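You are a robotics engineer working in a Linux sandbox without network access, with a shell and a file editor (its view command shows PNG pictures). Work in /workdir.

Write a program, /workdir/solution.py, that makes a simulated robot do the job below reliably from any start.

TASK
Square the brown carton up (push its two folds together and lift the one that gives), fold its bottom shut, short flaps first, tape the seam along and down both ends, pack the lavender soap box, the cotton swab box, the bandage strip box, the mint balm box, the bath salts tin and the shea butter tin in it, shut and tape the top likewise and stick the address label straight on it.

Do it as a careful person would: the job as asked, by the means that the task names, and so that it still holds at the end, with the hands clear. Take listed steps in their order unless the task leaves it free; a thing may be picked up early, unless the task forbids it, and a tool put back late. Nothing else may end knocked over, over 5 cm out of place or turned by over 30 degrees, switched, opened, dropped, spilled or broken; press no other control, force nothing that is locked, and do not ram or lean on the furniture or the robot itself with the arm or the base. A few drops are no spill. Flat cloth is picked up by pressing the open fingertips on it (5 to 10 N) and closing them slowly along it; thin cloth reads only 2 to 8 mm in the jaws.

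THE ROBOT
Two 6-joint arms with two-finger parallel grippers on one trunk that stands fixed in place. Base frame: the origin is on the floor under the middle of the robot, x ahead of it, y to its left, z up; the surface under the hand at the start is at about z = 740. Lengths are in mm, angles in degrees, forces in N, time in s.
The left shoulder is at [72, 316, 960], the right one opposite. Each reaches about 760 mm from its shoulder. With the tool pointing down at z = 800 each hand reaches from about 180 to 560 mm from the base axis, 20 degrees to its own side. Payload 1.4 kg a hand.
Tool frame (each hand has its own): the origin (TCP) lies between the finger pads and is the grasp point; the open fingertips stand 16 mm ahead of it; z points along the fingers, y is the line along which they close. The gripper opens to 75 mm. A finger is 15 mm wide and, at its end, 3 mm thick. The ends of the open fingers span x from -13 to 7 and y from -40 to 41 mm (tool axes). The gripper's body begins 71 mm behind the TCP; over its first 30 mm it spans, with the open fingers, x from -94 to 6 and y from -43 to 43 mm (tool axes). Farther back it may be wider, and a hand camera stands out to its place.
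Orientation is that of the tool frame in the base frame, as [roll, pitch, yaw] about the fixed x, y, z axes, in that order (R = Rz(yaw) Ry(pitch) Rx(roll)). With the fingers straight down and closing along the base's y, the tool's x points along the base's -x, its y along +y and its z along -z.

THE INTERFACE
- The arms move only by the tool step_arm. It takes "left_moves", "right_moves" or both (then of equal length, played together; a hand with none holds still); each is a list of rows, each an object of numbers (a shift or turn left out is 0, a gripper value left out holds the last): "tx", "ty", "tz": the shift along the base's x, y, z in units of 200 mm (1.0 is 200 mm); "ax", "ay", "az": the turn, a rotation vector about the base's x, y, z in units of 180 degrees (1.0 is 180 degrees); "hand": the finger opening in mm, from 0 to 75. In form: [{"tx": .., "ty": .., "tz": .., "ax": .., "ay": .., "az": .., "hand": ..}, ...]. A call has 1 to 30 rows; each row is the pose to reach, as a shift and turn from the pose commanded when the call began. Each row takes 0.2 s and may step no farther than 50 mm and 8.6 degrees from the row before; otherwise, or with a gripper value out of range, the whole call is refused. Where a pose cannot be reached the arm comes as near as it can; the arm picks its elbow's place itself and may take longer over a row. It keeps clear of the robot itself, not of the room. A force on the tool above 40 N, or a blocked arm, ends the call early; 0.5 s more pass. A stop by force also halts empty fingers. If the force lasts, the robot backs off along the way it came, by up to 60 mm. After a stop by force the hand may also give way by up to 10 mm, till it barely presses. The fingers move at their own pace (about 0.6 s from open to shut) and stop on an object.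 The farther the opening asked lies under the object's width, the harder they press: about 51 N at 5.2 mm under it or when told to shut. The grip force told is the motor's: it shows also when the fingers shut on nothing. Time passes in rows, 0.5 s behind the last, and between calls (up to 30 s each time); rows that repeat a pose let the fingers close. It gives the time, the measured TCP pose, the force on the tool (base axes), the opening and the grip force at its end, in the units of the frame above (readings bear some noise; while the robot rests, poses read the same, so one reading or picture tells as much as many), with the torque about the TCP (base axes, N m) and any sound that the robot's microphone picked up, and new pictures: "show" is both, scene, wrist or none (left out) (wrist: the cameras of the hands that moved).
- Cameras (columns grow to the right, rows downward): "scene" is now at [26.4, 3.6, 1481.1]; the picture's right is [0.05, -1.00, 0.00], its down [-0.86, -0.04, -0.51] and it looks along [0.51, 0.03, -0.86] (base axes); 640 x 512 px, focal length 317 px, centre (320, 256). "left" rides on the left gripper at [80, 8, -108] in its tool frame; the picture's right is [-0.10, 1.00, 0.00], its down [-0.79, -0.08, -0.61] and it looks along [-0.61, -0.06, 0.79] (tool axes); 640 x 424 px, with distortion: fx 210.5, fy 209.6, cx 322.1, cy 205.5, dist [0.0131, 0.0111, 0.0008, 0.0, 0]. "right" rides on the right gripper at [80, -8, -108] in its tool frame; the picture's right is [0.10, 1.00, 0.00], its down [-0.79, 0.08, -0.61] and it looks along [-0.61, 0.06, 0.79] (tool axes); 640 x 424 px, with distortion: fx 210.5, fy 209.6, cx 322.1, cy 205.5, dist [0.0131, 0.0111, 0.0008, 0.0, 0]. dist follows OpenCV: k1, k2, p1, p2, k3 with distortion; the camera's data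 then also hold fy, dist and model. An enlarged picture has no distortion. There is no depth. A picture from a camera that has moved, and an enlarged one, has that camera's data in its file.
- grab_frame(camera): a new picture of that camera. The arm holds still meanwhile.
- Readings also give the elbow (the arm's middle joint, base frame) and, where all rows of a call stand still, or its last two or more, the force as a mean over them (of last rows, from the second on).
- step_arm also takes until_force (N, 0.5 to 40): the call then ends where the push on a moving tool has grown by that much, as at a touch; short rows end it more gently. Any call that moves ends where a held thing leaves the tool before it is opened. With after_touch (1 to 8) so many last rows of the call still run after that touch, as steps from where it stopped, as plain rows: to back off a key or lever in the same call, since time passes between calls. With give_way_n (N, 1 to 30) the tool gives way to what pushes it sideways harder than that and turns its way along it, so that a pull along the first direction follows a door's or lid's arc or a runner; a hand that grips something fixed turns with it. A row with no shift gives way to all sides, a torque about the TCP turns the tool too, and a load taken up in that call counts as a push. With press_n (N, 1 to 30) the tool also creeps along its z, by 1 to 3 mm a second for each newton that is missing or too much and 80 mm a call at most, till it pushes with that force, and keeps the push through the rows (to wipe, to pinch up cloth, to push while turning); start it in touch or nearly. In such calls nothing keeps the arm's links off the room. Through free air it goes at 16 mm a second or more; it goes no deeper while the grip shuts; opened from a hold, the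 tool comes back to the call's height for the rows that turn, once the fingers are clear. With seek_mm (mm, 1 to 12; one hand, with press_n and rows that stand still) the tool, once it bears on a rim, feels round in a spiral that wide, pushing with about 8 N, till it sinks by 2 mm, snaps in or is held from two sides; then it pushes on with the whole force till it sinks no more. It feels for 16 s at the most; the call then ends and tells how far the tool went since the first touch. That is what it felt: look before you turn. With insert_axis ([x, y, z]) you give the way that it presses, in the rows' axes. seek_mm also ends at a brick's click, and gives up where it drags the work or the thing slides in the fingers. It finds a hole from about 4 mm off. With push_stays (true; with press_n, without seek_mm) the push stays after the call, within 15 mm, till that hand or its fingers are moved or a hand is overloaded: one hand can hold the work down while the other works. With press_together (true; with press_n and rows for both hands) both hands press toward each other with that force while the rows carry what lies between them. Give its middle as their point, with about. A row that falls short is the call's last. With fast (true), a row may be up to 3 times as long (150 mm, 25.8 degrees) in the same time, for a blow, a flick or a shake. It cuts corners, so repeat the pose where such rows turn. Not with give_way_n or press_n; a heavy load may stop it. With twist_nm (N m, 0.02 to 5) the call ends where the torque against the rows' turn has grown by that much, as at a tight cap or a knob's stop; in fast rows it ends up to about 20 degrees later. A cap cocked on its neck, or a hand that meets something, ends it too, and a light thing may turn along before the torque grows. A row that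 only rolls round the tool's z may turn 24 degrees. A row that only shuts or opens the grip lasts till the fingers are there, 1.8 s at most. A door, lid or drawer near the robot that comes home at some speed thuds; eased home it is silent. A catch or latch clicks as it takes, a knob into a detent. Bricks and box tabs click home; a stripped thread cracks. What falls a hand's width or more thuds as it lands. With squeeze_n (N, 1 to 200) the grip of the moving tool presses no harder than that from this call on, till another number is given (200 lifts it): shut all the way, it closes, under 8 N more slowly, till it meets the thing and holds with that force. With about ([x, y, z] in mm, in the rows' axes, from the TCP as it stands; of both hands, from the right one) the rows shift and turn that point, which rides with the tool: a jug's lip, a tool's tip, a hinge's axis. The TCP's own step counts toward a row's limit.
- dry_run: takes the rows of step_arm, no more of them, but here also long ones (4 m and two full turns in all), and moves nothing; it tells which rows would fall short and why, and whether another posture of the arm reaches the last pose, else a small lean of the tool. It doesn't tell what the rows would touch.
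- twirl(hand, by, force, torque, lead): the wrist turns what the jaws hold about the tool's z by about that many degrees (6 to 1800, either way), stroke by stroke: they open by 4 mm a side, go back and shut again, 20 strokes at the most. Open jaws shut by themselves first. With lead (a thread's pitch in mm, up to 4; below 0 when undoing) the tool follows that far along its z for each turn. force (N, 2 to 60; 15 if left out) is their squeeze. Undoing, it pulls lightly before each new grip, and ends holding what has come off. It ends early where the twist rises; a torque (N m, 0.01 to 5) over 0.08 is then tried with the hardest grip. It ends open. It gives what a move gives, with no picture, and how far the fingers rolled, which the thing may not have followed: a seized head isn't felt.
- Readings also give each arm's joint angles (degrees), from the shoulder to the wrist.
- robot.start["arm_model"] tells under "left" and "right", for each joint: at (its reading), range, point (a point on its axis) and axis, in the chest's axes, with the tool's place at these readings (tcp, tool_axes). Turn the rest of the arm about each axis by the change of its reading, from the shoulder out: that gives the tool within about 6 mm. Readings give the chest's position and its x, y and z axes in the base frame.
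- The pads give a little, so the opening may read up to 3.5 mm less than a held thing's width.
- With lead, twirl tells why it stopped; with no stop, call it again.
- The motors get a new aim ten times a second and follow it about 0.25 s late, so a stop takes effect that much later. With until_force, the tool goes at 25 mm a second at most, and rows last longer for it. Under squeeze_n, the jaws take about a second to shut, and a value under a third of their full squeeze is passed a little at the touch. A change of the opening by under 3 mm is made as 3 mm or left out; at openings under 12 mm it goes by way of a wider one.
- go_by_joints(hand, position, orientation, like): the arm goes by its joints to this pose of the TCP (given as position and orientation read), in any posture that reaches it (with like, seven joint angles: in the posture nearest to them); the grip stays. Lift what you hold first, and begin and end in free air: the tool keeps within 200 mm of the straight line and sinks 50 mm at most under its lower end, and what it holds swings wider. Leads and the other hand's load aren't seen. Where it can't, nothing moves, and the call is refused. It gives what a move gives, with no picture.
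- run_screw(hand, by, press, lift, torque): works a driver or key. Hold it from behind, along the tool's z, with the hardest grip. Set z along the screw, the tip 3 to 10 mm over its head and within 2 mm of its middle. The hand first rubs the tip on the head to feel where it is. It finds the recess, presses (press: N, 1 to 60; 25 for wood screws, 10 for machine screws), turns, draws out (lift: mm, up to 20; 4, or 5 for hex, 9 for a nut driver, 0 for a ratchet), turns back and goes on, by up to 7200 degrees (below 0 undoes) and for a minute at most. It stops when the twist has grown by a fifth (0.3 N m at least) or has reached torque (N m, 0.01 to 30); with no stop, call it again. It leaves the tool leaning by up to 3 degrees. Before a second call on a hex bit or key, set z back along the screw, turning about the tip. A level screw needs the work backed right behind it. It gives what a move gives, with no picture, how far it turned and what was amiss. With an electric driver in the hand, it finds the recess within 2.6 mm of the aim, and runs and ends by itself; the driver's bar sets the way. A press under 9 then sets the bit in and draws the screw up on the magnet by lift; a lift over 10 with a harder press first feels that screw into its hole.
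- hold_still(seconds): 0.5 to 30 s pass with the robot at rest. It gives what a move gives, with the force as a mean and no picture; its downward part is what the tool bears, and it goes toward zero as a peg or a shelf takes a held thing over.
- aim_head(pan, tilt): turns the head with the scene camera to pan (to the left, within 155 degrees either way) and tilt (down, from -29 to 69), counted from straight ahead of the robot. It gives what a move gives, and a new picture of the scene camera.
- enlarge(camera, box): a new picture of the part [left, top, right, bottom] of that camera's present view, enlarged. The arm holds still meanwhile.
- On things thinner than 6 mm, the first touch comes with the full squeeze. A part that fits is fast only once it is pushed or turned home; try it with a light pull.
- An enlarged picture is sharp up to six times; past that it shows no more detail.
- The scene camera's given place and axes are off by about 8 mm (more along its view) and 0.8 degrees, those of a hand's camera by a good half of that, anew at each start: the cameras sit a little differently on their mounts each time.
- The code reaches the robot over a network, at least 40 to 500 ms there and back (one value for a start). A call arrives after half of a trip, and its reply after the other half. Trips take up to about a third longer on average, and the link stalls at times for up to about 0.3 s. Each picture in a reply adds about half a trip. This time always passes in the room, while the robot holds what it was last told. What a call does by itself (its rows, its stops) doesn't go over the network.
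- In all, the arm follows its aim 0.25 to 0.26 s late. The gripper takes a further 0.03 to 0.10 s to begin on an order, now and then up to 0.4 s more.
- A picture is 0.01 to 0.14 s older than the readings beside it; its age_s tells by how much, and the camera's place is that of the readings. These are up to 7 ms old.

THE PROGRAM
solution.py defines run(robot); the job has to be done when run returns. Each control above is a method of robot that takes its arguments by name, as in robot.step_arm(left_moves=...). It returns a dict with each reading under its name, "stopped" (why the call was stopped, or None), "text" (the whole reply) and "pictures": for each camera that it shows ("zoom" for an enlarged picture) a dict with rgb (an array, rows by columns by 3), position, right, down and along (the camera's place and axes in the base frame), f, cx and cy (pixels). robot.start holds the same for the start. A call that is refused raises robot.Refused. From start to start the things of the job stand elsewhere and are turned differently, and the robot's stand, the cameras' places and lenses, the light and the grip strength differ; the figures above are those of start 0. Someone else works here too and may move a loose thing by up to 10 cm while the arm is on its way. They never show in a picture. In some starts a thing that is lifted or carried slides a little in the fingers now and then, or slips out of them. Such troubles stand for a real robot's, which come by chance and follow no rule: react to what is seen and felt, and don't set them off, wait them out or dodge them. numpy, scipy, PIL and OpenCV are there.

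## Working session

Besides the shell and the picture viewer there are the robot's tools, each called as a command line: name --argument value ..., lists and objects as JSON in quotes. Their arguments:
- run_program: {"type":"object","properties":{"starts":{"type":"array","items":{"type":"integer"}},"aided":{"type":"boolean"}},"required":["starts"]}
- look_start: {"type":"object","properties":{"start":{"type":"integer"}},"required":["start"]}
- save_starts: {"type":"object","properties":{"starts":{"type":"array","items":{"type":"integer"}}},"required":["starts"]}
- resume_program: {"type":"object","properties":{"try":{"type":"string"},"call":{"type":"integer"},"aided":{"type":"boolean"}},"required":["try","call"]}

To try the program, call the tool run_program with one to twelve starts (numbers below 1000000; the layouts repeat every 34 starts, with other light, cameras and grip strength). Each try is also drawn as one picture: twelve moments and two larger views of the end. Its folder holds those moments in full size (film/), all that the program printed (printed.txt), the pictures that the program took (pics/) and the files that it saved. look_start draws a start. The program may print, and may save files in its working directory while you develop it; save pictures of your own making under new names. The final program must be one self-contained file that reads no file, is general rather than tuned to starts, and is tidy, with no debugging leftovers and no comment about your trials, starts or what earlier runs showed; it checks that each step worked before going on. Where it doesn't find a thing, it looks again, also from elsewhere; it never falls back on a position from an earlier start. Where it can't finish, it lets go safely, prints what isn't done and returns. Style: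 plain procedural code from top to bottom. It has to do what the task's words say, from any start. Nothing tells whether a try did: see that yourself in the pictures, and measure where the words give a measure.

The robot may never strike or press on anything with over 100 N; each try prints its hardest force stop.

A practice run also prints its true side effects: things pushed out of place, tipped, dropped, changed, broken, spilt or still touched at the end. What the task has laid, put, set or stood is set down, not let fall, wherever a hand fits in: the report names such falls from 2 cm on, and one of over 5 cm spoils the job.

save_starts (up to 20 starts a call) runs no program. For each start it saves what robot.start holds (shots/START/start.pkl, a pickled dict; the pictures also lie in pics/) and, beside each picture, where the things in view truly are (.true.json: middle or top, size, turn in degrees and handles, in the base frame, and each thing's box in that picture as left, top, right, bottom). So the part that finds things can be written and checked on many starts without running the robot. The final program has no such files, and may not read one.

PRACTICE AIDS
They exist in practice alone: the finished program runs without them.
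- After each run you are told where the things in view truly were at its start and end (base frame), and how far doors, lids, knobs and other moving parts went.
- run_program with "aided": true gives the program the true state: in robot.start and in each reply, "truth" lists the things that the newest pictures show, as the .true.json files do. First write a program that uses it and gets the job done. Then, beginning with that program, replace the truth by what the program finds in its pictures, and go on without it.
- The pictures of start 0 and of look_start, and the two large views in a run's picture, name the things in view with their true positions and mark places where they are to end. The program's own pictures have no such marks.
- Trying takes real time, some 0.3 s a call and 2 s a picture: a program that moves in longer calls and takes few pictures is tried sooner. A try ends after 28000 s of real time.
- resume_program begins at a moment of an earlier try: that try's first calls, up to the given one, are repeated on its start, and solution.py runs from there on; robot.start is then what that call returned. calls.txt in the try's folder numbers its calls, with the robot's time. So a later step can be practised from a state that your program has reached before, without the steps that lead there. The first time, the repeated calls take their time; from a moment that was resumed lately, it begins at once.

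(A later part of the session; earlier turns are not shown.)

```bash
cd /workdir; cat src/f_square.py src/g_shut.py src/h_tape.py
```

```text
# ---------------------------------------------------------------- squaring the carton up and turning it over

def leaning(hand, yaw, lean):
    """Fingers that point down and lean out to the hand's own side of the carton, the camera toward the robot."""
    v = frame(yaw)[1]
    return rot(v, -SIDE[hand] * lean) @ tool_axes(-Z, -v)


def slide_flat(robot):
    """Slides the flat carton under two fingertips to where both its folds have room."""
    def press(hand, t, height, down, drag=0):
        place = spot(partway(box, goal, t), 3 - 90 * SIDE[hand], -25, 12 + height)
        return pushing(hand, place, leaning(hand, -90, 35), drag * unit(goal[0] - box[0]) - down * Z)
    label = state['label'][0]
    goal = vec(min(490, label[0] + 15), label[1] + 418, TABLE), -90
    for _ in range(4):
        box = find_carton(robot, 'flat', 130, 28)
        if close_to(box, goal, 14, 4):
            return
        move_both(robot, press, [(0, 170, 0), (0, 30, 0)], grips={'left': 0, 'right': 0})
        see('hover')  # dbg
        move_both(robot, press, [(0, -2, 0), (0, -2, 6)], mm=8)
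        move_both(robot, press, [(t, -2, 6, 5) for t in np.linspace(0, 1, 5)] + [(1, -2, 6, 3)], mm=12, rest=1)
        hands('dragged')  # dbg
        move_both(robot, press, [(1, -3, 0), (1, 50, 0)], mm=12)
        park(robot)
        state['carton'] = goal
    raise Trouble('the flat carton does not slide')


def open_tube(robot, box, shift=115):
    """Pushes the two folds together, lifts the right one and bends the tube past square, so that it springs back to square."""
    u, v = frame(box[1])

    def left(off, height, lean, down=0, push=0, slide=0):
        return pushing('left', spot(box, slide - 191 - off, 0, height), leaning('left', box[1], lean), push * u - down * Z)

    def right(angle, push, slide=0, off=0):
        along = 35 + slide + off + 154 * cs(angle)[0] + np.interp(angle, [0, 90, 135], [2, 5, 24])
        height = 154 * cs(angle)[1] + np.interp(angle, [0, 40, 90, 135], [2, -8, -18, -16])
        way = -rot(v, -angle * np.interp(angle, [90, 135], [0.2, 0.45])) @ u
        return pushing('right', spot(box, along, 0, height), leaning('right', box[1], np.interp(angle, [10, 60], [6, 20])), push * way)
    move(robot, left=[left(6, h, 22) for h in (120, 20)], right=[up(right(0, 0, off=12), h) for h in (120, 20)], grips={'left': 0, 'right': 0})
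    move(robot, left=[left(6, 0, 22), left(6, -2, 22, 6)], right=right(0, 0, off=12), mm=6, rest=1)
    hands('down')  # dbg
    move(robot, right=right(0, 3, -8), mm=6)
    move(robot, left=left(6, -1, 22, 5, 23), right=right(0, 24, -8), mm=6, rest=1)
    hands('squeezed')  # dbg
    move(robot, right=right(9, 24, -8), mm=3, rest=1)
    hands('9'); see('9')  # dbg
    stages = ((20, 19), (35, 11), (50, 7), (68, 5))
    move(robot, left=[left(6, -1, 22, 5, f) for _, f in stages], right=[right(a, f, -8) for a, f in stages], mm=7, rest=1)
    hands('68'); see('68')  # dbg
    move(robot, left=[left(4, 14, 22, 0, 4), left(0, 14, 30, 0, 4, 0.6 * shift), left(0, 14, 55, 0, 4, shift)],
         right=[right(68, 4, -6), right(68, 4, 0.6 * shift), right(72, 4, shift)], mm=10, deg=4, rest=1)
    move(robot, left=left(2, 9, 55, 0, 6, shift), right=[right(a, 6, shift) for a in (75, 90, 105)], mm=8, rest=1)
    move(robot, right=[right(a, 7, shift) for a in (120, 135)], mm=8, rest=1)
    hands('135'); see('135')  # dbg
    wait(robot, 8)
    move(robot, left=left(8, 10, 55, slide=shift), right=[right(120, 3, shift), right(100, 0, shift, 4), right(85, 0, shift, 20)], mm=10)
    move(robot, left=[left(40, 30, 55, slide=shift), left(110, 200, 40, slide=shift)], right=up(right(85, 0, shift, 60), 130))
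    park(robot)
    state['carton'] = spot(box, shift - 77), box[1]


def square_up(robot):
    for _ in range(3):
        slide_flat(robot)
        open_tube(robot, state['carton'])
        view = look(robot, spot(state['carton'], height=80), 260)
        fits = {shear: carton_in(view, 'tube', state['carton'], 40, 12, shear) for shear in (-30, -15, 0, 15, 30, 60)}
        shear = max(fits, key=lambda shear: fits[shear][1])
        say('shear', shear, [100 * f[1] for f in fits.values()], creases()); noted('tube', *fits[shear][0], fits[shear][1])  # dbg
        if fits[shear][1] > 0.6:
            state['carton'] = fits[shear][0]
            return
    raise Trouble('the carton does not open')


def stand_up(robot, depth, goal):
    """The left hand takes the lying carton by its upper near flap and stands it on its far end, at the goal."""
    box = state['carton']
    edges = (spot(box, 0, depth / 2), box[1]), (spot(goal, 8, -80), goal[1])

    def hold(t, turn, tool_turn, back=0, lift=0):
        edge, yaw = partway(*edges, t)
        u, v = frame(yaw)
        R = rot(u, -tool_turn) @ tool_axes(u + v, -u)
        return edge + rot(u, -turn) @ ((22 - depth) * v + 154 * Z - 15 * u) - back * R[:, 2] + lift * Z, R
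    move(robot, left=[hold(0, 0, 24, 70, 70), hold(0, 0, 14, 55, 4)], grips={'left': 50}, rest=1)
    move(robot, left=hold(0, 0, 14, 0, 4), mm=12, rest=1)
    hands('at flap', ['left'])  # dbg
    held = grip(robot, 'left', 0, squeeze_n=30)
    hands('gripped', ['left']); see('gripped')  # dbg
    way = [hold(min(1, 1.4 * t), 86 * t, max(14, 86 * t), 0, 28 * min(1, 4 * t, 4.3 - 4 * t)) for t in np.linspace(0.1, 1, 10)]
    move(robot, left=way, mm=15, deg=4)
    move(robot, left=hold(1, 90, 86, 0, -5), mm=6, rest=1)
    state['carton'] = goal
    hands('down', ['left']); see('down')  # dbg
    grip(robot, 'left', 40)
    move(robot, left=hold(1, 90, 86, 70), mm=15)
    park(robot, 'left')


def closing_place():
    """Where the carton stands best for shutting it, clear of the card, the boards and the table's edge."""
    label = state['label'][0]
    return vec(np.clip(470, label[0] - 100, label[0] - 5), max(-30, label[1] + 342), TABLE), -66


def stand_bottom_up(robot):
    stand_up(robot, 246, closing_place())
    find_carton(robot, (BOTTOM_UP, OPEN))
    say('goal', *closing_place(), creases())  # dbg


# ---------------------------------------------------------------- folding the flaps

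def lid_of(box, height):
    """The carton's place at the level of its upper hinges, and its yaw."""
    return spot(box, height=height), box[1]


def crease_short_flaps(robot, height):
    """Bends both short flaps well in at once, so that the carton stays put and they stay leaning in."""
    lid = lid_of(state['carton'], height)
    u, v = frame(lid[1])

    def push(hand, angle):
        inward, (c, s) = SIDE[hand] * u, cs(angle)
        place = lid[0] - 4 * Z - 110 * inward + np.interp(angle, [30, 90], [62, 54]) * (c * Z + s * inward) + 5 * (s * Z - c * inward)
        return tip_pose(place, tool_axes(cs(32)[1] * inward - cs(32)[0] * Z + 0.25 * v, -inward))
    move(robot, **{hand: [up(push(hand, -25), 60), push(hand, -20)] for hand in SIDE}, grips={'left': 0, 'right': 0})
    for angles in ((-5, 8, 18), (28, 40), (52, 64), (78, 92), (106, 118)):
        lead(robot, **{hand: [push(hand, angle) for angle in angles] for hand in SIDE}, mm=8)
    hands('creased'); see('creased')  # dbg
    wait(robot, 6)
    move(robot, **{hand: [push(hand, angle) for angle in (100, 70, 40)] + [up(push(hand, 40), 90)] for hand in SIDE}, mm=20)
    park(robot)
    find_carton(robot, (height, CREASED), 30, 10)
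    say(creases())  # dbg


def fold_long_flaps(robot, height):
    """The right hand's sloping side holds down what is folded, while the left takes each long flap by its end and rolls it in."""
    lid = lid_of(state['carton'], height)
    u, v = frame(lid[1])

    def press(above, across=22, along=0):
        R = tool_axes(cs(50)[0] * rot(Z, -6) @ -u - cs(50)[1] * Z, Z)
        return tip_pose(spot(lid, along, across, above), R, vec(-51, 0, -20))

    def flap(side, angle, back=0, down=0):
        turn, (c, s) = rot(u, side * angle), cs(30 if side > 0 else 21)
        R = turn @ tool_axes(c * u - s * Z, -Z)
        return spot(lid, -98, side * 75, -down) + turn @ (56 * Z) - back * R[:, 2], R
    near, far = -1, 1
    move(robot, right=[press(160), press(100)], left=[flap(near, 0, 90, -90), flap(near, 0, 50)], grips={'left': 40})
    move(robot, right=press(25), left=flap(near, 0), mm=12, rest=1)
    grip(robot, 'left', 0, squeeze_n=35)
    move(robot, right=press(-12), mm=6, rest=1)
    hands('pressed'); see('pressed')  # dbg
    move(robot, left=[flap(near, angle, down=3) for angle in np.linspace(0, 48, 7)], mm=6, deg=4, rest=1)
    hands('near 48'); see('near 48')  # dbg
    move(robot, right=press(75), mm=12)
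    move(robot, left=[flap(near, angle, down=4) for angle in np.linspace(48, 76, 4)], right=press(75, -35, 30), mm=10, deg=4, rest=1)
    move(robot, right=press(8, -35, 30), mm=8, rest=1)
    hands('taken'); see('taken')  # dbg
    grip(robot, 'left', 12)
    move(robot, left=flap(near, 76, 45, 4), mm=10)
    move(robot, right=press(-5, -35, 30), mm=6, rest=1)
    move(robot, left=[flap(near, 50, 70, -20), flap(far, 0, 70, -10), flap(far, 0, 45)], grips={'left': 40})
    move(robot, left=flap(far, 0), mm=12, rest=1)
    grip(robot, 'left', 0)
    hands('far gripped'); see('far gripped')  # dbg
    move(robot, left=[flap(far, angle, down=3) for angle in np.linspace(0, 60, 7)], mm=6, deg=4, rest=20)
    hands('far 60'); see('far 60')  # dbg
    move(robot, right=press(70, -35, 30), mm=12)
    move(robot, right=press(70, 0, 35), grips={'right': 44}, rest=1)
    move(robot, right=press(28, 0, 35), mm=8, rest=1)
    grip(robot, 'left', 12)
    move(robot, left=flap(far, 60, 45, 3), mm=10)
    move(robot, right=press(-8, 0, 35), mm=6, rest=1)
    hands('both flat'); see('both flat')  # dbg
    wait(robot, 6)
    move(robot, right=press(100, 0, 35), left=up(flap(far, 60, 70), 80), mm=15)
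    park(robot)
    find_carton(robot, (height, FOLDED), 30, 10)
    say(creases())  # dbg


def twist(robot, height, goal):
    """Turns and shifts the standing carton between two fingertips that bear on the middles of its end walls."""
    box = state['carton']

    def touch(hand, t, off, above=-30, push=0):
        now, s = partway(box, goal, t), SIDE[hand]
        u, v = frame(now[1])
        R = rot(v, -18) @ tool_axes(-Z, -v) if hand == 'left' else rot(u, 28) @ tool_axes(-Z, -u)
        return pushing(hand, spot(now, -s * (118 + off), 0, height + above), R, s * push * u)
    move_both(robot, touch, [(0, 30, 120), (0, 22)], grips={'left': 0, 'right': 0}, mm=25)
    move_both(robot, touch, [(t, 0, -30, 4 if height == BOTTOM_UP else 7) for t in np.linspace(0, 1, 6)], mm=7, rest=2)
    hands('twisted')  # dbg
    move_both(robot, touch, [(1, 22)], mm=10)
    move_both(robot, touch, [(1, 30, 120)], mm=25)
    park(robot)
    state['carton'] = goal


def bring_to(robot, shape, goal, mm=15, deg=4):
    for _ in range(3):
        if close_to(state['carton'], goal, mm, deg):
            return
        twist(robot, shape[0], goal)
        find_carton(robot, shape)
        say('goal', *goal)  # dbg
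    if not close_to(state['carton'], goal, 2 * mm, 2 * deg):
        raise Trouble('the carton does not slide')


def taping_place():
    place = closing_place()[0]
    return place, np.interp(place[1], [-30, 25], [-38, -30])


# ---------------------------------------------------------------- taping

# In the gun's axes: x from the handle to the head, z upward as it lies.
ROLLER, GUN_MIDDLE, GUN_WEIGHT = vec(235, -34, 0), vec(108, 16, 0), 4.2


def gun_hold(origin, G, flipped, weight=GUN_WEIGHT, force=np.zeros(3)):
    """The command for the right hand on the gun's handle, under the gun's weight and a force on its roller.
    Flipped: with the hand's camera toward the gun's head, which is how it can tape."""
    target = origin + G @ vec(52 if flipped else 25, 0, -4), G @ tool_axes(-Z, X if flipped else -X)
    return braced('right', target, [(origin + G @ GUN_MIDDLE, -weight * Z), (origin + G @ ROLLER, force)])


def over_gun(gun, flipped, height, weight=0):
    return gun_hold(gun[0] + height * Z, rot(Z, gun[1]), flipped, weight)


def holds_gun():
    return 16 < gap('right') < 28


def take_gun(robot, flipped):
    sure = False
    for _ in range(5):
        gun = state['gun']
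        move(robot, right=[over_gun(gun, flipped, 130), over_gun(gun, flipped, 55)], grips={'right': 56}, rest=1)
        if sure or handle_shows(look(robot, gun[0], 120), gun):
            move(robot, right=over_gun(gun, flipped, 0), mm=12, rest=1)
            grip(robot, 'right', 0, squeeze_n=200)
            if holds_gun():
                move(robot, right=[over_gun(gun, flipped, h, GUN_WEIGHT) for h in (3, 45)], mm=12, rest=1)
                if holds_gun():
                    return
            hands('no gun', ['right'])  # dbg
            grip(robot, 'right', 56)
        park(robot, 'right')
        state['gun'] = find_gun(robot, *gun)
        sure = close_to(state['gun'], gun, 4, 3)
    raise Trouble('the tape gun does not stay in the hand')


def lay_gun(robot, gun, flipped):
    move(robot, right=[over_gun(gun, flipped, h, GUN_WEIGHT) for h in (110, 50)], mm=18, deg=5, rest=1)
    move(robot, right=[over_gun(gun, flipped, 4, GUN_WEIGHT), over_gun(gun, flipped, 0)], mm=8, rest=2)
    grip(robot, 'right', 56)
    move(robot, right=over_gun(gun, flipped, 70), mm=20)
    park(robot, 'right')
    state['gun'] = find_gun(robot, *gun)


def turning_place():
    """Where the gun can lie crosswise on its board, so that the hand can take it the other way round."""
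    label, yaw = state['label']
    return level(label + rot(Z, yaw) @ vec(-142, 143, 0), GUN_LEVEL), yaw - 90


def shift_gun(robot, place):
    take_gun(robot, False)
    state.setdefault('gun home', state['gun'])
    move(robot, right=over_gun(state['gun'], False, 110, GUN_WEIGHT), mm=15)
    lay_gun(robot, place, False)


def fetch_gun(robot):
    if not close_to(state['gun'], turning_place(), 40, 25):
        shift_gun(robot, turning_place())
    take_gun(robot, True)
    move(robot, right=over_gun(state['gun'], True, 190, GUN_WEIGHT), mm=15, rest=2)


def put_gun_down(robot):
    move(robot, right=over_gun(turning_place(), True, 190, GUN_WEIGHT), mm=25, deg=6)
    lay_gun(robot, turning_place(), True)


def hold_flaps(robot, top):
    """The left hand's open fingertips press both long flaps shut, near their left end."""
    place, R = spot(top, -74), slant(30, top[1])
    move(robot, left=[tip_pose(place + h * Z, R) for h in (130, 60)], grips={'left': 58})
    move(robot, left=[pushing('left', place + h * Z, R, -f * Z) for h, f in ((35, 0), (20, 6), (5, 12))], mm=7)
    bear_down(robot, 'left', place, R, 16)
    hands('holding', ['left']); see('holding')  # dbg


def tape_seam(robot, height):
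    """Rolls the tape up the right end, along the seam and down the left end, and tips the gun onto its blade."""
    top = lid_of(state['carton'], height + 2)
    u, v = frame(top[1])
    axes, trim = np.column_stack([u, v, Z]), np.zeros(3)

    def roller():
        p, R = pose('right')
        return (p + R @ tool_axes(-Z, X).T @ (ROLLER - vec(52, 0, -4)) - top[0]) @ axes

    def command(along, above, lean, force_u=0, force_z=0):
        G = rot(v, -lean) @ np.column_stack([-Z, u, -v])
        return gun_hold(top[0] + axes @ (vec(along, 0, above) + trim) - G @ ROLLER, G, True, force=force_u * u + force_z * Z)

    def roll(*way, free=(0, 1, 0), mm=8):
        move(robot, right=[command(*w) for w in way], mm=mm, deg=3, rest=1)
        trim[:] = np.clip(trim + 0.7 * vec(*free) * (vec(way[-1][0], 0, way[-1][1]) - roller()), -15, 15)
        say('   roller', way[-1], roller(), trim)  # dbg
        return roller()
    hold_flaps(robot, top)
    state['heard'] = ''
    move(robot, right=[command(180, 90, 0), command(180, 20, 0)], mm=20, deg=5)
    roll((150, -56, 0), mm=15, free=(1, 1, 1))
    roll((140, -56, 0), free=(1, 1, 1))
    wall = roll((122, -56, 0, 4))[0]
    wall = roll((wall, -56, 0, 7))[0]
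    see('wall', spot(top, 120), 150); say(DBG['truth'].get('red tape gun'))  # dbg
    roll((wall, -15, 0, 7, -2))
    for above in range(-6, 35, 5):
        along, _, face = roll((wall - 3, above, 0, 2.5, -2))
        if along < wall - 9:
            break
    along, _, face = roll((along, face - 3, 0, 2, 8))
    face = roll((along - 6, face, 0, 2, 9))[2]
    see('top', spot(top, 100), 150)  # dbg
    roll((wall - 70, face, 0, 2, 9), free=(1, 1, 0))
    roll((wall - 114, face, 5, 2, 9), free=(1, 1, 0))
    place, R = spot(top, -40, 63), slant(55, -82)
    move(robot, left=[up(pose('left'), h) for h in (0, 25)], mm=12)
    move(robot, left=[tip_pose(spot(top, -90, 60, 35), slant(45, -65)), tip_pose(place + 12 * Z, R)], grips={'left': 0}, mm=20)
    move(robot, left=tip_pose(place - 2 * Z, R), mm=6)
    place = bear_down(robot, 'left', place, R, 20)
    hands('aside'); see('aside', top[0], 180)  # dbg
    end = wall / 2 - 186
    face = roll((-30, face, 20, 2, 9), (-60, face, 40, 2, 9), free=(1, 1, 0))[2]
    face = roll((-85, face, 54, 2, 9), free=(1, 1, 0))[2]
    roll((end + 26, face, 54, 2, 8), free=(1, 1, 0))
    for along in end + vec(20, 15, 10, 5, 0):
        if roll((along, face, 54, 1, 6))[2] < face - 8:
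            break
    roll((end, face - 14, 54, 0, 2), (end - 2, face - 24, 54, 0, 1), free=(0, 1, 1))
    move(robot, left=pushing('left', place, R, -20 * Z - 4 * u), mm=6)
    end = roll((end, face - 24, 54, -4, 1), free=(0, 1, 1))[0]
    roll((end, face - 24, 54, -7, 1))
    see('last wall', spot(top, -100), 150)  # dbg
    roll((end, face - 40, 54, -7, 2), (end, face - 70, 52, -7, 2))
    state['heard'] = ''
    for lean in (44, 37, 30, 23):
        roll((end, face - 70, lean, -5, 0))
        if 'snap' in state['heard']:
            break
    move(robot, left=pushing('left', place, R, -18 * Z), right=command(-170, -50, 35), mm=8)
    move(robot, right=[command(-180, 50, 35), command(-60, 70, 5)], mm=20, deg=5)
    move(robot, left=[tip_pose(tip('left') + h * Z, R) for h in (0, 25)], mm=10)
    move(robot, left=[tip_pose(tip('left') + 90 * Z + 80 * Y, R), PARK['left']])
```

```bash
cd /workdir; cat src/i_turn.py src/j_pack.py src/k_label.py src/z_run.py
```

```text
# ---------------------------------------------------------------- turning the carton upright

def tip_over(robot):
    """Both hands squeeze the end walls and tip the carton away from the robot onto its side."""
    def between_hands(x):
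        place = vec(x, np.interp(label[1], [-500, -400, -315], [-68, 15, 80]), TABLE)
        return place, bearing(place - 60 * X) - 90

    def squeeze(hand, t, off, lift=0, push=0):
        middle, yaw = partway(*ends, t)
        (u, v), inward = frame(yaw), SIDE[hand] * frame(yaw)[0]
        R = tool_axes(cs(77)[0] * rot(u, -20 - 90 * t) @ v + cs(77)[1] * inward, inward)
        place = middle + (np.dot(cs(90 * t), (134, 131)) + lift) * Z - (110 + off) * inward
        return pushing(hand, place - 6 * R[:, 0], R, push * inward)
    label = state['label'][0]
    find_carton(robot, (BOTTOM_UP, SHUT))
    bring_to(robot, (BOTTOM_UP, SHUT), between_hands(closing_place()[0][0]))
    box, goal = state['carton'], between_hands(min(435, label[0] - 12))
    ends = (spot(box, 0, -52), box[1]), (spot(goal, 0, 47), goal[1])
    move_both(robot, squeeze, [(0, 40, 130), (0, 25)], grips={'left': 40, 'right': 40}, rest=1)
    move_both(robot, squeeze, [(0, 6), (0, 3, 0, 8)], mm=6, rest=2)
    hands('squeezed'); see('squeezed')  # dbg
    move_both(robot, squeeze, [(t, 3, 16, 8) for t in np.linspace(0, 1, 13)], mm=12, deg=4)
    move_both(robot, squeeze, [(1, 3, -3, 8)], mm=5, rest=2)
    state['carton'] = goal
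    hands('down'); see('down')  # dbg
    move_both(robot, squeeze, [(1, 6, -3), (1, 14), (0.8, 22)], mm=8, deg=4)
    move_both(robot, squeeze, [(0.5, 35, 10), (0.2, 45, 60)])
    park(robot)
    find_carton(robot, 'one end shut')
    say('goal', *goal)  # dbg


def packing_place():
    """Near the things to pack, and broadside to the left shoulder."""
    label = state['label'][0]
    place = vec(max(350, label[0] - 130), label[1] + 465, TABLE)
    return place, bearing(place - arm_base('left', AS_READ)[0]) - 90


def carry(robot, goal):
    """Slides the open carton along the table, a hand on each short flap."""
    def hold(hand, t, above):
        now = partway(box, goal, t)
        return spot(now, -110 * SIDE[hand], 0, UPRIGHT + FLAP - 4 + above), slant(22, now[1] + 90)
    for _ in range(3):
        box = find_carton(robot, (UPRIGHT, OPEN))
        say('goal', *goal)  # dbg
        if close_to(box, goal, 15, 5):
            return
        move_both(robot, hold, [(0, 80), (0, 40)], grips={'left': 50, 'right': 50})
        move_both(robot, hold, [(0, -18)], mm=12, rest=1)
        move_both(robot, hold, [(0, -18)], grips={'left': 0, 'right': 0}, squeeze_n=20, rest=7)
        move_both(robot, hold, [(t, -15) for t in np.linspace(0, 1, 6)], mm=10, deg=3, rest=2)
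        hands('carried')  # dbg
        move_both(robot, hold, [(1, -18)], grips={'left': 40, 'right': 40}, rest=4)
        move_both(robot, hold, [(1, 70)], mm=20)
        park(robot)
        state['carton'] = goal
    if not close_to(find_carton(robot, (UPRIGHT, OPEN)), goal, 30, 10):
        raise Trouble('the open carton does not slide')


def stand_upright(robot):
    place, yaw = packing_place()
    stand_up(robot, 174, (place, max(yaw, -120)))
    carry(robot, packing_place())


# ---------------------------------------------------------------- packing

FLOOR, RIM = TABLE + 8, TABLE + UPRIGHT + FLAP
# Each slot: toward which end it lies (0: in the middle), and whether in the far row. They are filled in this order.
SLOTS = {'box': [(1, True), (-1, True), (1, False), (-1, False)], 'tin': [(0, True), (0, False)]}


def hand_points(target, opening):
    """Points on the outline of the fingers, the gripper's body and its camera."""
    fingers = [(x, s * (opening / 2 + thick), z) for z, back, thick in ((16, -5, 3), (1, -18, 6), (-14, -32, 8), (-40, -62, 17), (-55, -94, 25))
               for x in np.linspace(back, 6, 4) for s in (-1, 1)]
    body = [(x, y, z) for x in (-94, -44, 6) for y in (-43, 0, 43) for z in (-71, -101)]
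    camera = [(x, y, z) for x in (68, 92) for y in (-19, 19) for z in (-97, -119)]
    motor = [(x, y, z) for x, y in ((-73, 0), (-13, 0), (-43, 30), (-43, -30)) for z in (-130, -166, -196)]
    return target[0] + np.array(fingers + body + camera + motor) @ target[1].T


def clearance(points, name):
    """How far some points stay from the board, the open carton and all items still to pack but the named one."""
    solids = [(state['carton'], (LENGTH, WIDTH, RIM))]
    solids += [(box, ITEMS[other][0] + BOARD * Z) for other, box in state['items'].items() if other != name]
    least = points[:, 2].min() - BOARD
    for (place, yaw), size in solids:
        beyond = np.abs((points - level(place, 0)) @ rot(Z, yaw)) - size * vec(0.5, 0.5, 1)
        least = min(least, beyond.max(1).min())
    return least


def hold_height(name):
    return max(ITEMS[name][0][2] - 12, 25)


def opening_for(name):
    return min(ITEMS[name][0][1] + 22, 75)


def plan_grasp(name, box):
    """The left hand's best pose on an item, and its lean: across a box, or from any side on a tin. None if all are out of reach."""
    tin, best = name.endswith('tin'), (-np.inf, None)
    for yaw in np.arange(0, 360, 20) if tin else (box[1], box[1] + 180):
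        for lean in (0, -7, 7, 14) if tin else (35, 28, 42, 50):
            for tilt in (0, -6, 6, -12, 12):
                place = spot((level(box[0], BOARD), yaw), 0 if tin else -10, 0, hold_height(name) + abs(tilt) / 3)
                target = place, rot(frame(yaw)[0], tilt) @ slant(lean, yaw)
                room = min(margin('left', up(target, h)) for h in (0, 60))
                if room > 2:
                    free = min(clearance(hand_points(up(target, h), opening_for(name)), name) for h in (0, 20, 40, 60))
                    merit = min(room, 12) / 2 + min(free, 8) - abs(tilt) - abs(lean - (0 if tin else 35)) / 2
                    if free > 2.5 and merit > best[0]:
                        best = merit, (target, lean)
    return best[1]


def draw_near(robot, name, places):
    """A fingertip on its top draws an item that is out of reach toward a free place on the board. False if there is no such way."""
    box, top = state['items'][name], BOARD + ITEMS[name][0][2]
    base = arm_base('left', AS_READ)[0]
    for goal in sorted(places, key=lambda place: norm(place - base)):
        way = np.linspace(level(box[0], top), level(goal, top), 6)
        swept = np.vstack([patch(level(p, BOARD + 20), box[1], *ITEMS[name][0][:2], 5).reshape(-1, 3) for p in way])
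        if norm(way[-1] - way[0]) < 30 or clearance(swept, name) < 4 or plan_grasp(name, (goal, box[1])) is None:
            continue
        for lean in range(20, 65, 5):
            for roll in (0, 90, -90):
                R = slant(lean, bearing(box[0] - base)) @ rot(Z, roll)
                poses = [tip_pose(p, R) for p in (way[0] + 50 * Z, *way)]
                if all(margin('left', p) > 4 and clearance(hand_points(p, 0), name) > 5 for p in poses):
                    pull = unit(way[-1] - way[0])
                    way -= 8 * pull
                    move(robot, left=[up(poses[0], 130), poses[0]], grips={'left': 0})
                    move(robot, left=[tip_pose(way[0], R), pushing('left', way[0], R, -4 * Z)], mm=7, rest=1)
                    move(robot, left=[pushing('left', p, R, 2 * pull - 4 * Z) for p in way], mm=8, rest=1)
                    hands('drawn', ['left'])  # dbg
                    move(robot, left=[tip_pose(way[-1] + h * Z, R) for h in (0, 50)], mm=12)
                    park(robot, 'left')
                    state['items'][name] = find_item(robot, name, goal, 70)
                    return True
    return False


def way_in(name, slot, lean):
    """The left hand's poses from above the open carton down to a slot, its heel and its camera passing the rim one by one."""
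    (end, far), (length, width, _) = slot, ITEMS[name][0]
    box, low = state['carton'], FLOOR + hold_height(name) + 6
    yaw = box[1] + (180 if end < 0 else 0)

    def at(along, across, z, tilt):
        R = rot(frame(box[1])[0], tilt) @ slant(np.clip(lean, 35, 40) if end else np.clip(lean, -3, 3), yaw)
        return level(spot(box, (end or 1) * along, across), z), R
    across, tilt = (70 - width / 2, 20) if far else (-18, 2)
    if end:
        way = [(38, 0, RIM + 60, 0), (38, 0, RIM + 18, 0), (57, 0, RIM - 14, 0), (57, 0, RIM - 40, 0), (46, 0.15 * across, RIM - 75, 0.2 * tilt),
               (46, 0.85 * across, low + 38, 0.8 * tilt), (50, across, low + 14, tilt), (95 - length / 2, across, low + tilt / 5, tilt)]
    else:
        way = [(-6, 0, RIM + 65, 0), (-6, 0, RIM - 60, 0), (2, 0.25 * across, RIM - 84, 0.3 * tilt),
               (2, 0.9 * across, low + 42, 0.9 * tilt), (0, across, low + 20, tilt), (0, across, low + tilt / 5, tilt)]
    return [at(*w) for w in way]


def pack_item(robot, name, grasp, slot, sure):
    """Takes an item and sets it down in a slot. False if it is no longer where it was, or does not stay in the fingers."""
    def holds():
        return abs(gap('left') - ITEMS[name][0][1]) < 9
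    (target, lean), box = grasp, state['items'][name]
    move(robot, left=[(level(target[0], RIM + 70), target[1]), up(target, 60)], grips={'left': opening_for(name)}, rest=1)
    seen = item_in(look(robot, level(box[0], BOARD + 20), 110), name, box[0], 30)
    if not sure and (seen is None or norm(seen[0] - box[0]) > 5):
        return False
    lead(robot, left=target, mm=12, rest=1)
    grip(robot, 'left', 0, squeeze_n=12)
    hands('gripped', ['left'])  # dbg
    way = way_in(name, slot, lean)
    for poses, mm in ((up(target, 60), 12), ([(level(target[0], way[0][0][2]), target[1]), way[0]], 25)):
        if holds():
            move(robot, left=poses, mm=mm, deg=6, rest=1)
    if not holds():
        return False
    lead(robot, 8, left=way[1:], mm=10, deg=4, rest=1)
    hands('in', ['left']); see('in', half=180)  # dbg
    grip(robot, 'left', gap('left') + 10)
    move(robot, left=[up(way[-1], 22)] + way[-3::-1], mm=14, deg=5)
    return True


def pack(robot):
    near = state['label'][0] + vec(10, 805, 0)
    items = state['items'] = {name: find_item(robot, name, near, 220) for name in ITEMS}
    places, slots, sure = [box[0] for box in items.values()], {kind: list(slots) for kind, slots in SLOTS.items()}, None
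    for _ in range(24):
        if not items:
            return
        grasps = ((name, plan_grasp(name, box)) for name, box in items.items())
        name, grasp = next(((name, grasp) for name, grasp in grasps if grasp), (None, None))
        if name is None:
            if not any(draw_near(robot, name, places) for name in items):
                raise Trouble(', '.join(items) + ' cannot be reached')
            continue
        say('packing', name, grasp[1], bearing(-grasp[0][1][:, 0]))  # dbg
        packed = pack_item(robot, name, grasp, slots[name[-3:]][0], sure == name)
        if not packed:
            grip(robot, 'left', opening_for(name))
        park(robot, 'left')
        find_carton(robot, (UPRIGHT, OPEN), 30, 10)
        if packed:
            del items[name], slots[name[-3:]][0]
            inside()  # dbg
        else:
            before, items[name] = items[name], find_item(robot, name, items[name][0], 130)
            sure = name if close_to(before, items[name], 4, 5) else None
    raise Trouble(', '.join(items) + ' do not stay in the hand')


# ---------------------------------------------------------------- labelling

def label_hold(label, lean, along=0, above=0, back=0):
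    """The right hand's pose with the near end of a label between its fingers, which close from above and below.
    Lean: by how much they point down, and by how much they tilt to the side."""
    u, v = frame(label[1])
    R = rot(v, lean[0]) @ rot(u, lean[1]) @ slant(90, label[1] + 9) @ rot(Z, -90)
    return spot(label, along - 55, -4, above) - back * R[:, 2], R


def least_lean(label, least, *ways):
    leans = [(pitch, tilt) for tilt in (0, 3, 6, 9, 12) for pitch in range(least, 41, 2)]
    return next((lean for lean in leans if all(margin('right', label_hold(label, lean, *way)) > 1.6 for way in ways)), (36, 6))


def white_share(view, points):
    _, saturation, brightness = hsv(colours(view, points))
    return np.mean((saturation < 0.25) & (brightness > 0.55))


def take_label(robot):
    """Pinches the end of the label that stands out from the feeder, and peels it off."""
    for _ in range(3):
        label = state['label'] = find_label(robot, state['label'][0], 30)
        lean = least_lean(label, 8, (0, 0), (-30, 0), (0, 20))
        along, above = 37 * (vec(1, 0) + vec(-1, 1) * cs(lean[0]))
        low = min(above, 21 * cs(lean[0])[0] + 16 * cs(lean[0])[1] - 12)
        move(robot, right=[label_hold(label, (40, 0), -40, 130), label_hold(label, lean, -36, low)], grips={'right': 42}, rest=1)
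        if white_share(look(robot, label[0], 120), patch(spot(label, 25), label[1], 56, 68)) > 0.6:
            lead(robot, 8, right=label_hold(label, lean, 0, low), mm=10, rest=2)
            see('at label', label[0], 110)  # dbg
            lead(robot, 8, right=label_hold(label, lean, along, above), mm=5, rest=5, grips={'right': 0}, squeeze_n=40)
            hands('label', ['right']); say(lean); see('pinched', label[0], 110)  # dbg
            move(robot, right=[label_hold(label, lean, 0, above + h) for h in (20, 50, 110)], mm=8)
            move(robot, right=label_hold((label[0] + 170 * Y, label[1] - 20), (25, 0), 0, 140), mm=25, rest=1)
            if white_share(look(robot, label[0], 120), patch(spot(label, 20, -10), label[1], 50, 40)) < 0.3:
                return
        else:
            move(robot, right=label_hold(label, (40, 0), -40, 130))
        park(robot, 'right')
    raise Trouble('the label does not come off its feeder')


def label_on_top(robot, guess, length):
    """Place and yaw of the label on the carton, from so much of its length as lies flat; None if it does not show."""
    a, b = LABEL[0] / 2, LABEL[1] / 2
    edges = ring((a - length, -b, guess[0][2]), (a, -b, guess[0][2]), (a, b, guess[0][2]), (a - length, b, guess[0][2]))
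    view = look(robot, guess[0], 130)
    place, yaw, score = fit_edges(view, edges[:4 if length == LABEL[0] else 3], *guess, 25, 20)
    found = level(place, guess[0][2]), yaw
    white = white_share(view, patch(spot(found, 20), yaw, 60, 60))
    noted('address label', place, yaw - 90, score, white)  # dbg
    return found if score > 0.55 and white > 0.6 else None


def label_place(robot):
    """The middle of the near long flap, and the bearing from there to the carton's left end."""
    box = find_carton(robot, (UPRIGHT, SHUT), 30, 10)
    return spot(box, 0, -31, UPRIGHT + 2), box[1] + 180


def stick_label(robot):
    """Lays the label down from its far end, holds it while the right hand lets go, and then dabs it on all over."""
    def finger(along, across, above, force=0):
        return pushing('left', spot(goal, along, across, above), slant(28, -50), -force * Z)

    def dab(along, across):
        move(robot, left=[finger(along, across, 14), finger(along, across, 0), finger(along, across, 0, 9)], mm=8, rest=3)

    def lift():
        move(robot, left=[up(pose('left'), h) for h in (0, 14)], mm=8)
    find_carton(robot, (UPRIGHT, SHUT))
    bring_to(robot, (UPRIGHT, SHUT), (closing_place()[0], -122), 25, 4)
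    take_label(robot)
    goal = held = label_place(robot)
    lean = least_lean(goal, 18, (0, 10), (0, 14, 50), (14, 70))
    lowering = [(14, 75), (12, 45), (4, 25), (0, 4 + lean[0] / 3)]
    for last in (False, False, True):
        move(robot, right=[label_hold(held, lean, 14, 130), label_hold(held, lean, *lowering[0])], mm=25, deg=6, rest=1)
        lead(robot, 8, right=[label_hold(held, lean, *way) for way in lowering], mm=8, rest=2)
        seen = label_on_top(robot, goal, 76)
        if seen is None:
            raise Trouble('the label is no longer in the fingers')
        if last or close_to(seen, goal, 9, 3):
            break
        move(robot, right=[label_hold(held, lean, *way) for way in lowering[::-1] + [(30, 100)]], mm=8)
        move(robot, right=label_hold((held[0] - 150 * Y, held[1] - 20), lean, 30, 130), mm=25)
        goal = label_place(robot)
        turn = goal[1] - seen[1]
        held = goal[0] + rot(Z, turn) @ (held[0] - seen[0]), held[1] + turn
    goal = seen
    move(robot, left=[finger(40, 0, above) for above in (130, 30)], grips={'left': 0})
    dab(40, 0)
    lift()
    dab(10, 0)
    hands('held'); see('held', goal[0], 130)  # dbg
    grip(robot, 'right', 8)
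    move(robot, right=[label_hold(held, lean, 0, 10, 18), label_hold(held, lean, 0, 14, 50)], mm=5)
    see('let go', goal[0], 130)  # dbg
    move(robot, right=label_hold(held, lean, 0, 70, 60))
    park(robot, 'right')
    for along, across in ((-10, 0), (-38, 0), *[(along, across) for along in (-42, 0, 42) for across in (-22, 22)]):
        lift()
        dab(along, across)
    lift()
    park(robot, 'left')
    goal = label_place(robot)
    seen = label_on_top(robot, goal, LABEL[0])
    say('label', DBG['truth'].get('address label'), creases())  # dbg
    if seen is None or not close_to(seen, goal, 25, 7):
        raise Trouble('the label does not lie straight')


# ---------------------------------------------------------------- the job

def survey(robot):
    look_wide(robot)
    label = find_label(robot, vec(500, -410), 140)
    state['label'] = label = find_label(robot, label[0], 20)
    state['gun'] = find_gun(robot, label[0] + vec(-120, 109, 0), 0)
    state['carton'] = level(label[0] + vec(-20, 400, 0), TABLE), -90


JOB = (('calibrating', calibrate), ('finding the things', survey), ('squaring the carton up', square_up),
       ('standing it bottom up', stand_bottom_up),
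       ('creasing', lambda robot: crease_short_flaps(robot, BOTTOM_UP)),
       ('folding', lambda robot: fold_long_flaps(robot, BOTTOM_UP)),
       ('turning', lambda robot: bring_to(robot, (BOTTOM_UP, FOLDED), taping_place())),
       ('fetching the gun', fetch_gun), ('taping', lambda robot: tape_seam(robot, BOTTOM_UP)), ('returning', put_gun_down),
       ('tipping', tip_over), ('standing upright', stand_upright), ('packing', pack),
       ('carrying', lambda robot: carry(robot, closing_place())),
       ('creasing', lambda robot: crease_short_flaps(robot, UPRIGHT)),
       ('folding', lambda robot: fold_long_flaps(robot, UPRIGHT)),
       ('turning', lambda robot: bring_to(robot, (UPRIGHT, FOLDED), taping_place())),
       ('fetching the gun', fetch_gun), ('taping', lambda robot: tape_seam(robot, UPRIGHT)), ('returning', lambda robot: (put_gun_down(robot), shift_gun(robot, state['gun home']))),
       ('labelling', stick_label))


def run(robot):
    robot = harness(robot)  # dbg
    begin(robot)
    for number, (name, step) in enumerate(JOB):
        if skipped(number, name): continue  # dbg
        try:
            step(robot)
        except (Trouble, robot.Refused) as trouble:
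            print(f'Stopped at {name}: {trouble}. Not done: {", ".join(name for name, _ in JOB[number:])}.')
            break
    else: skipped(len(JOB), 'end')  # dbg
    finished()  # dbg
```

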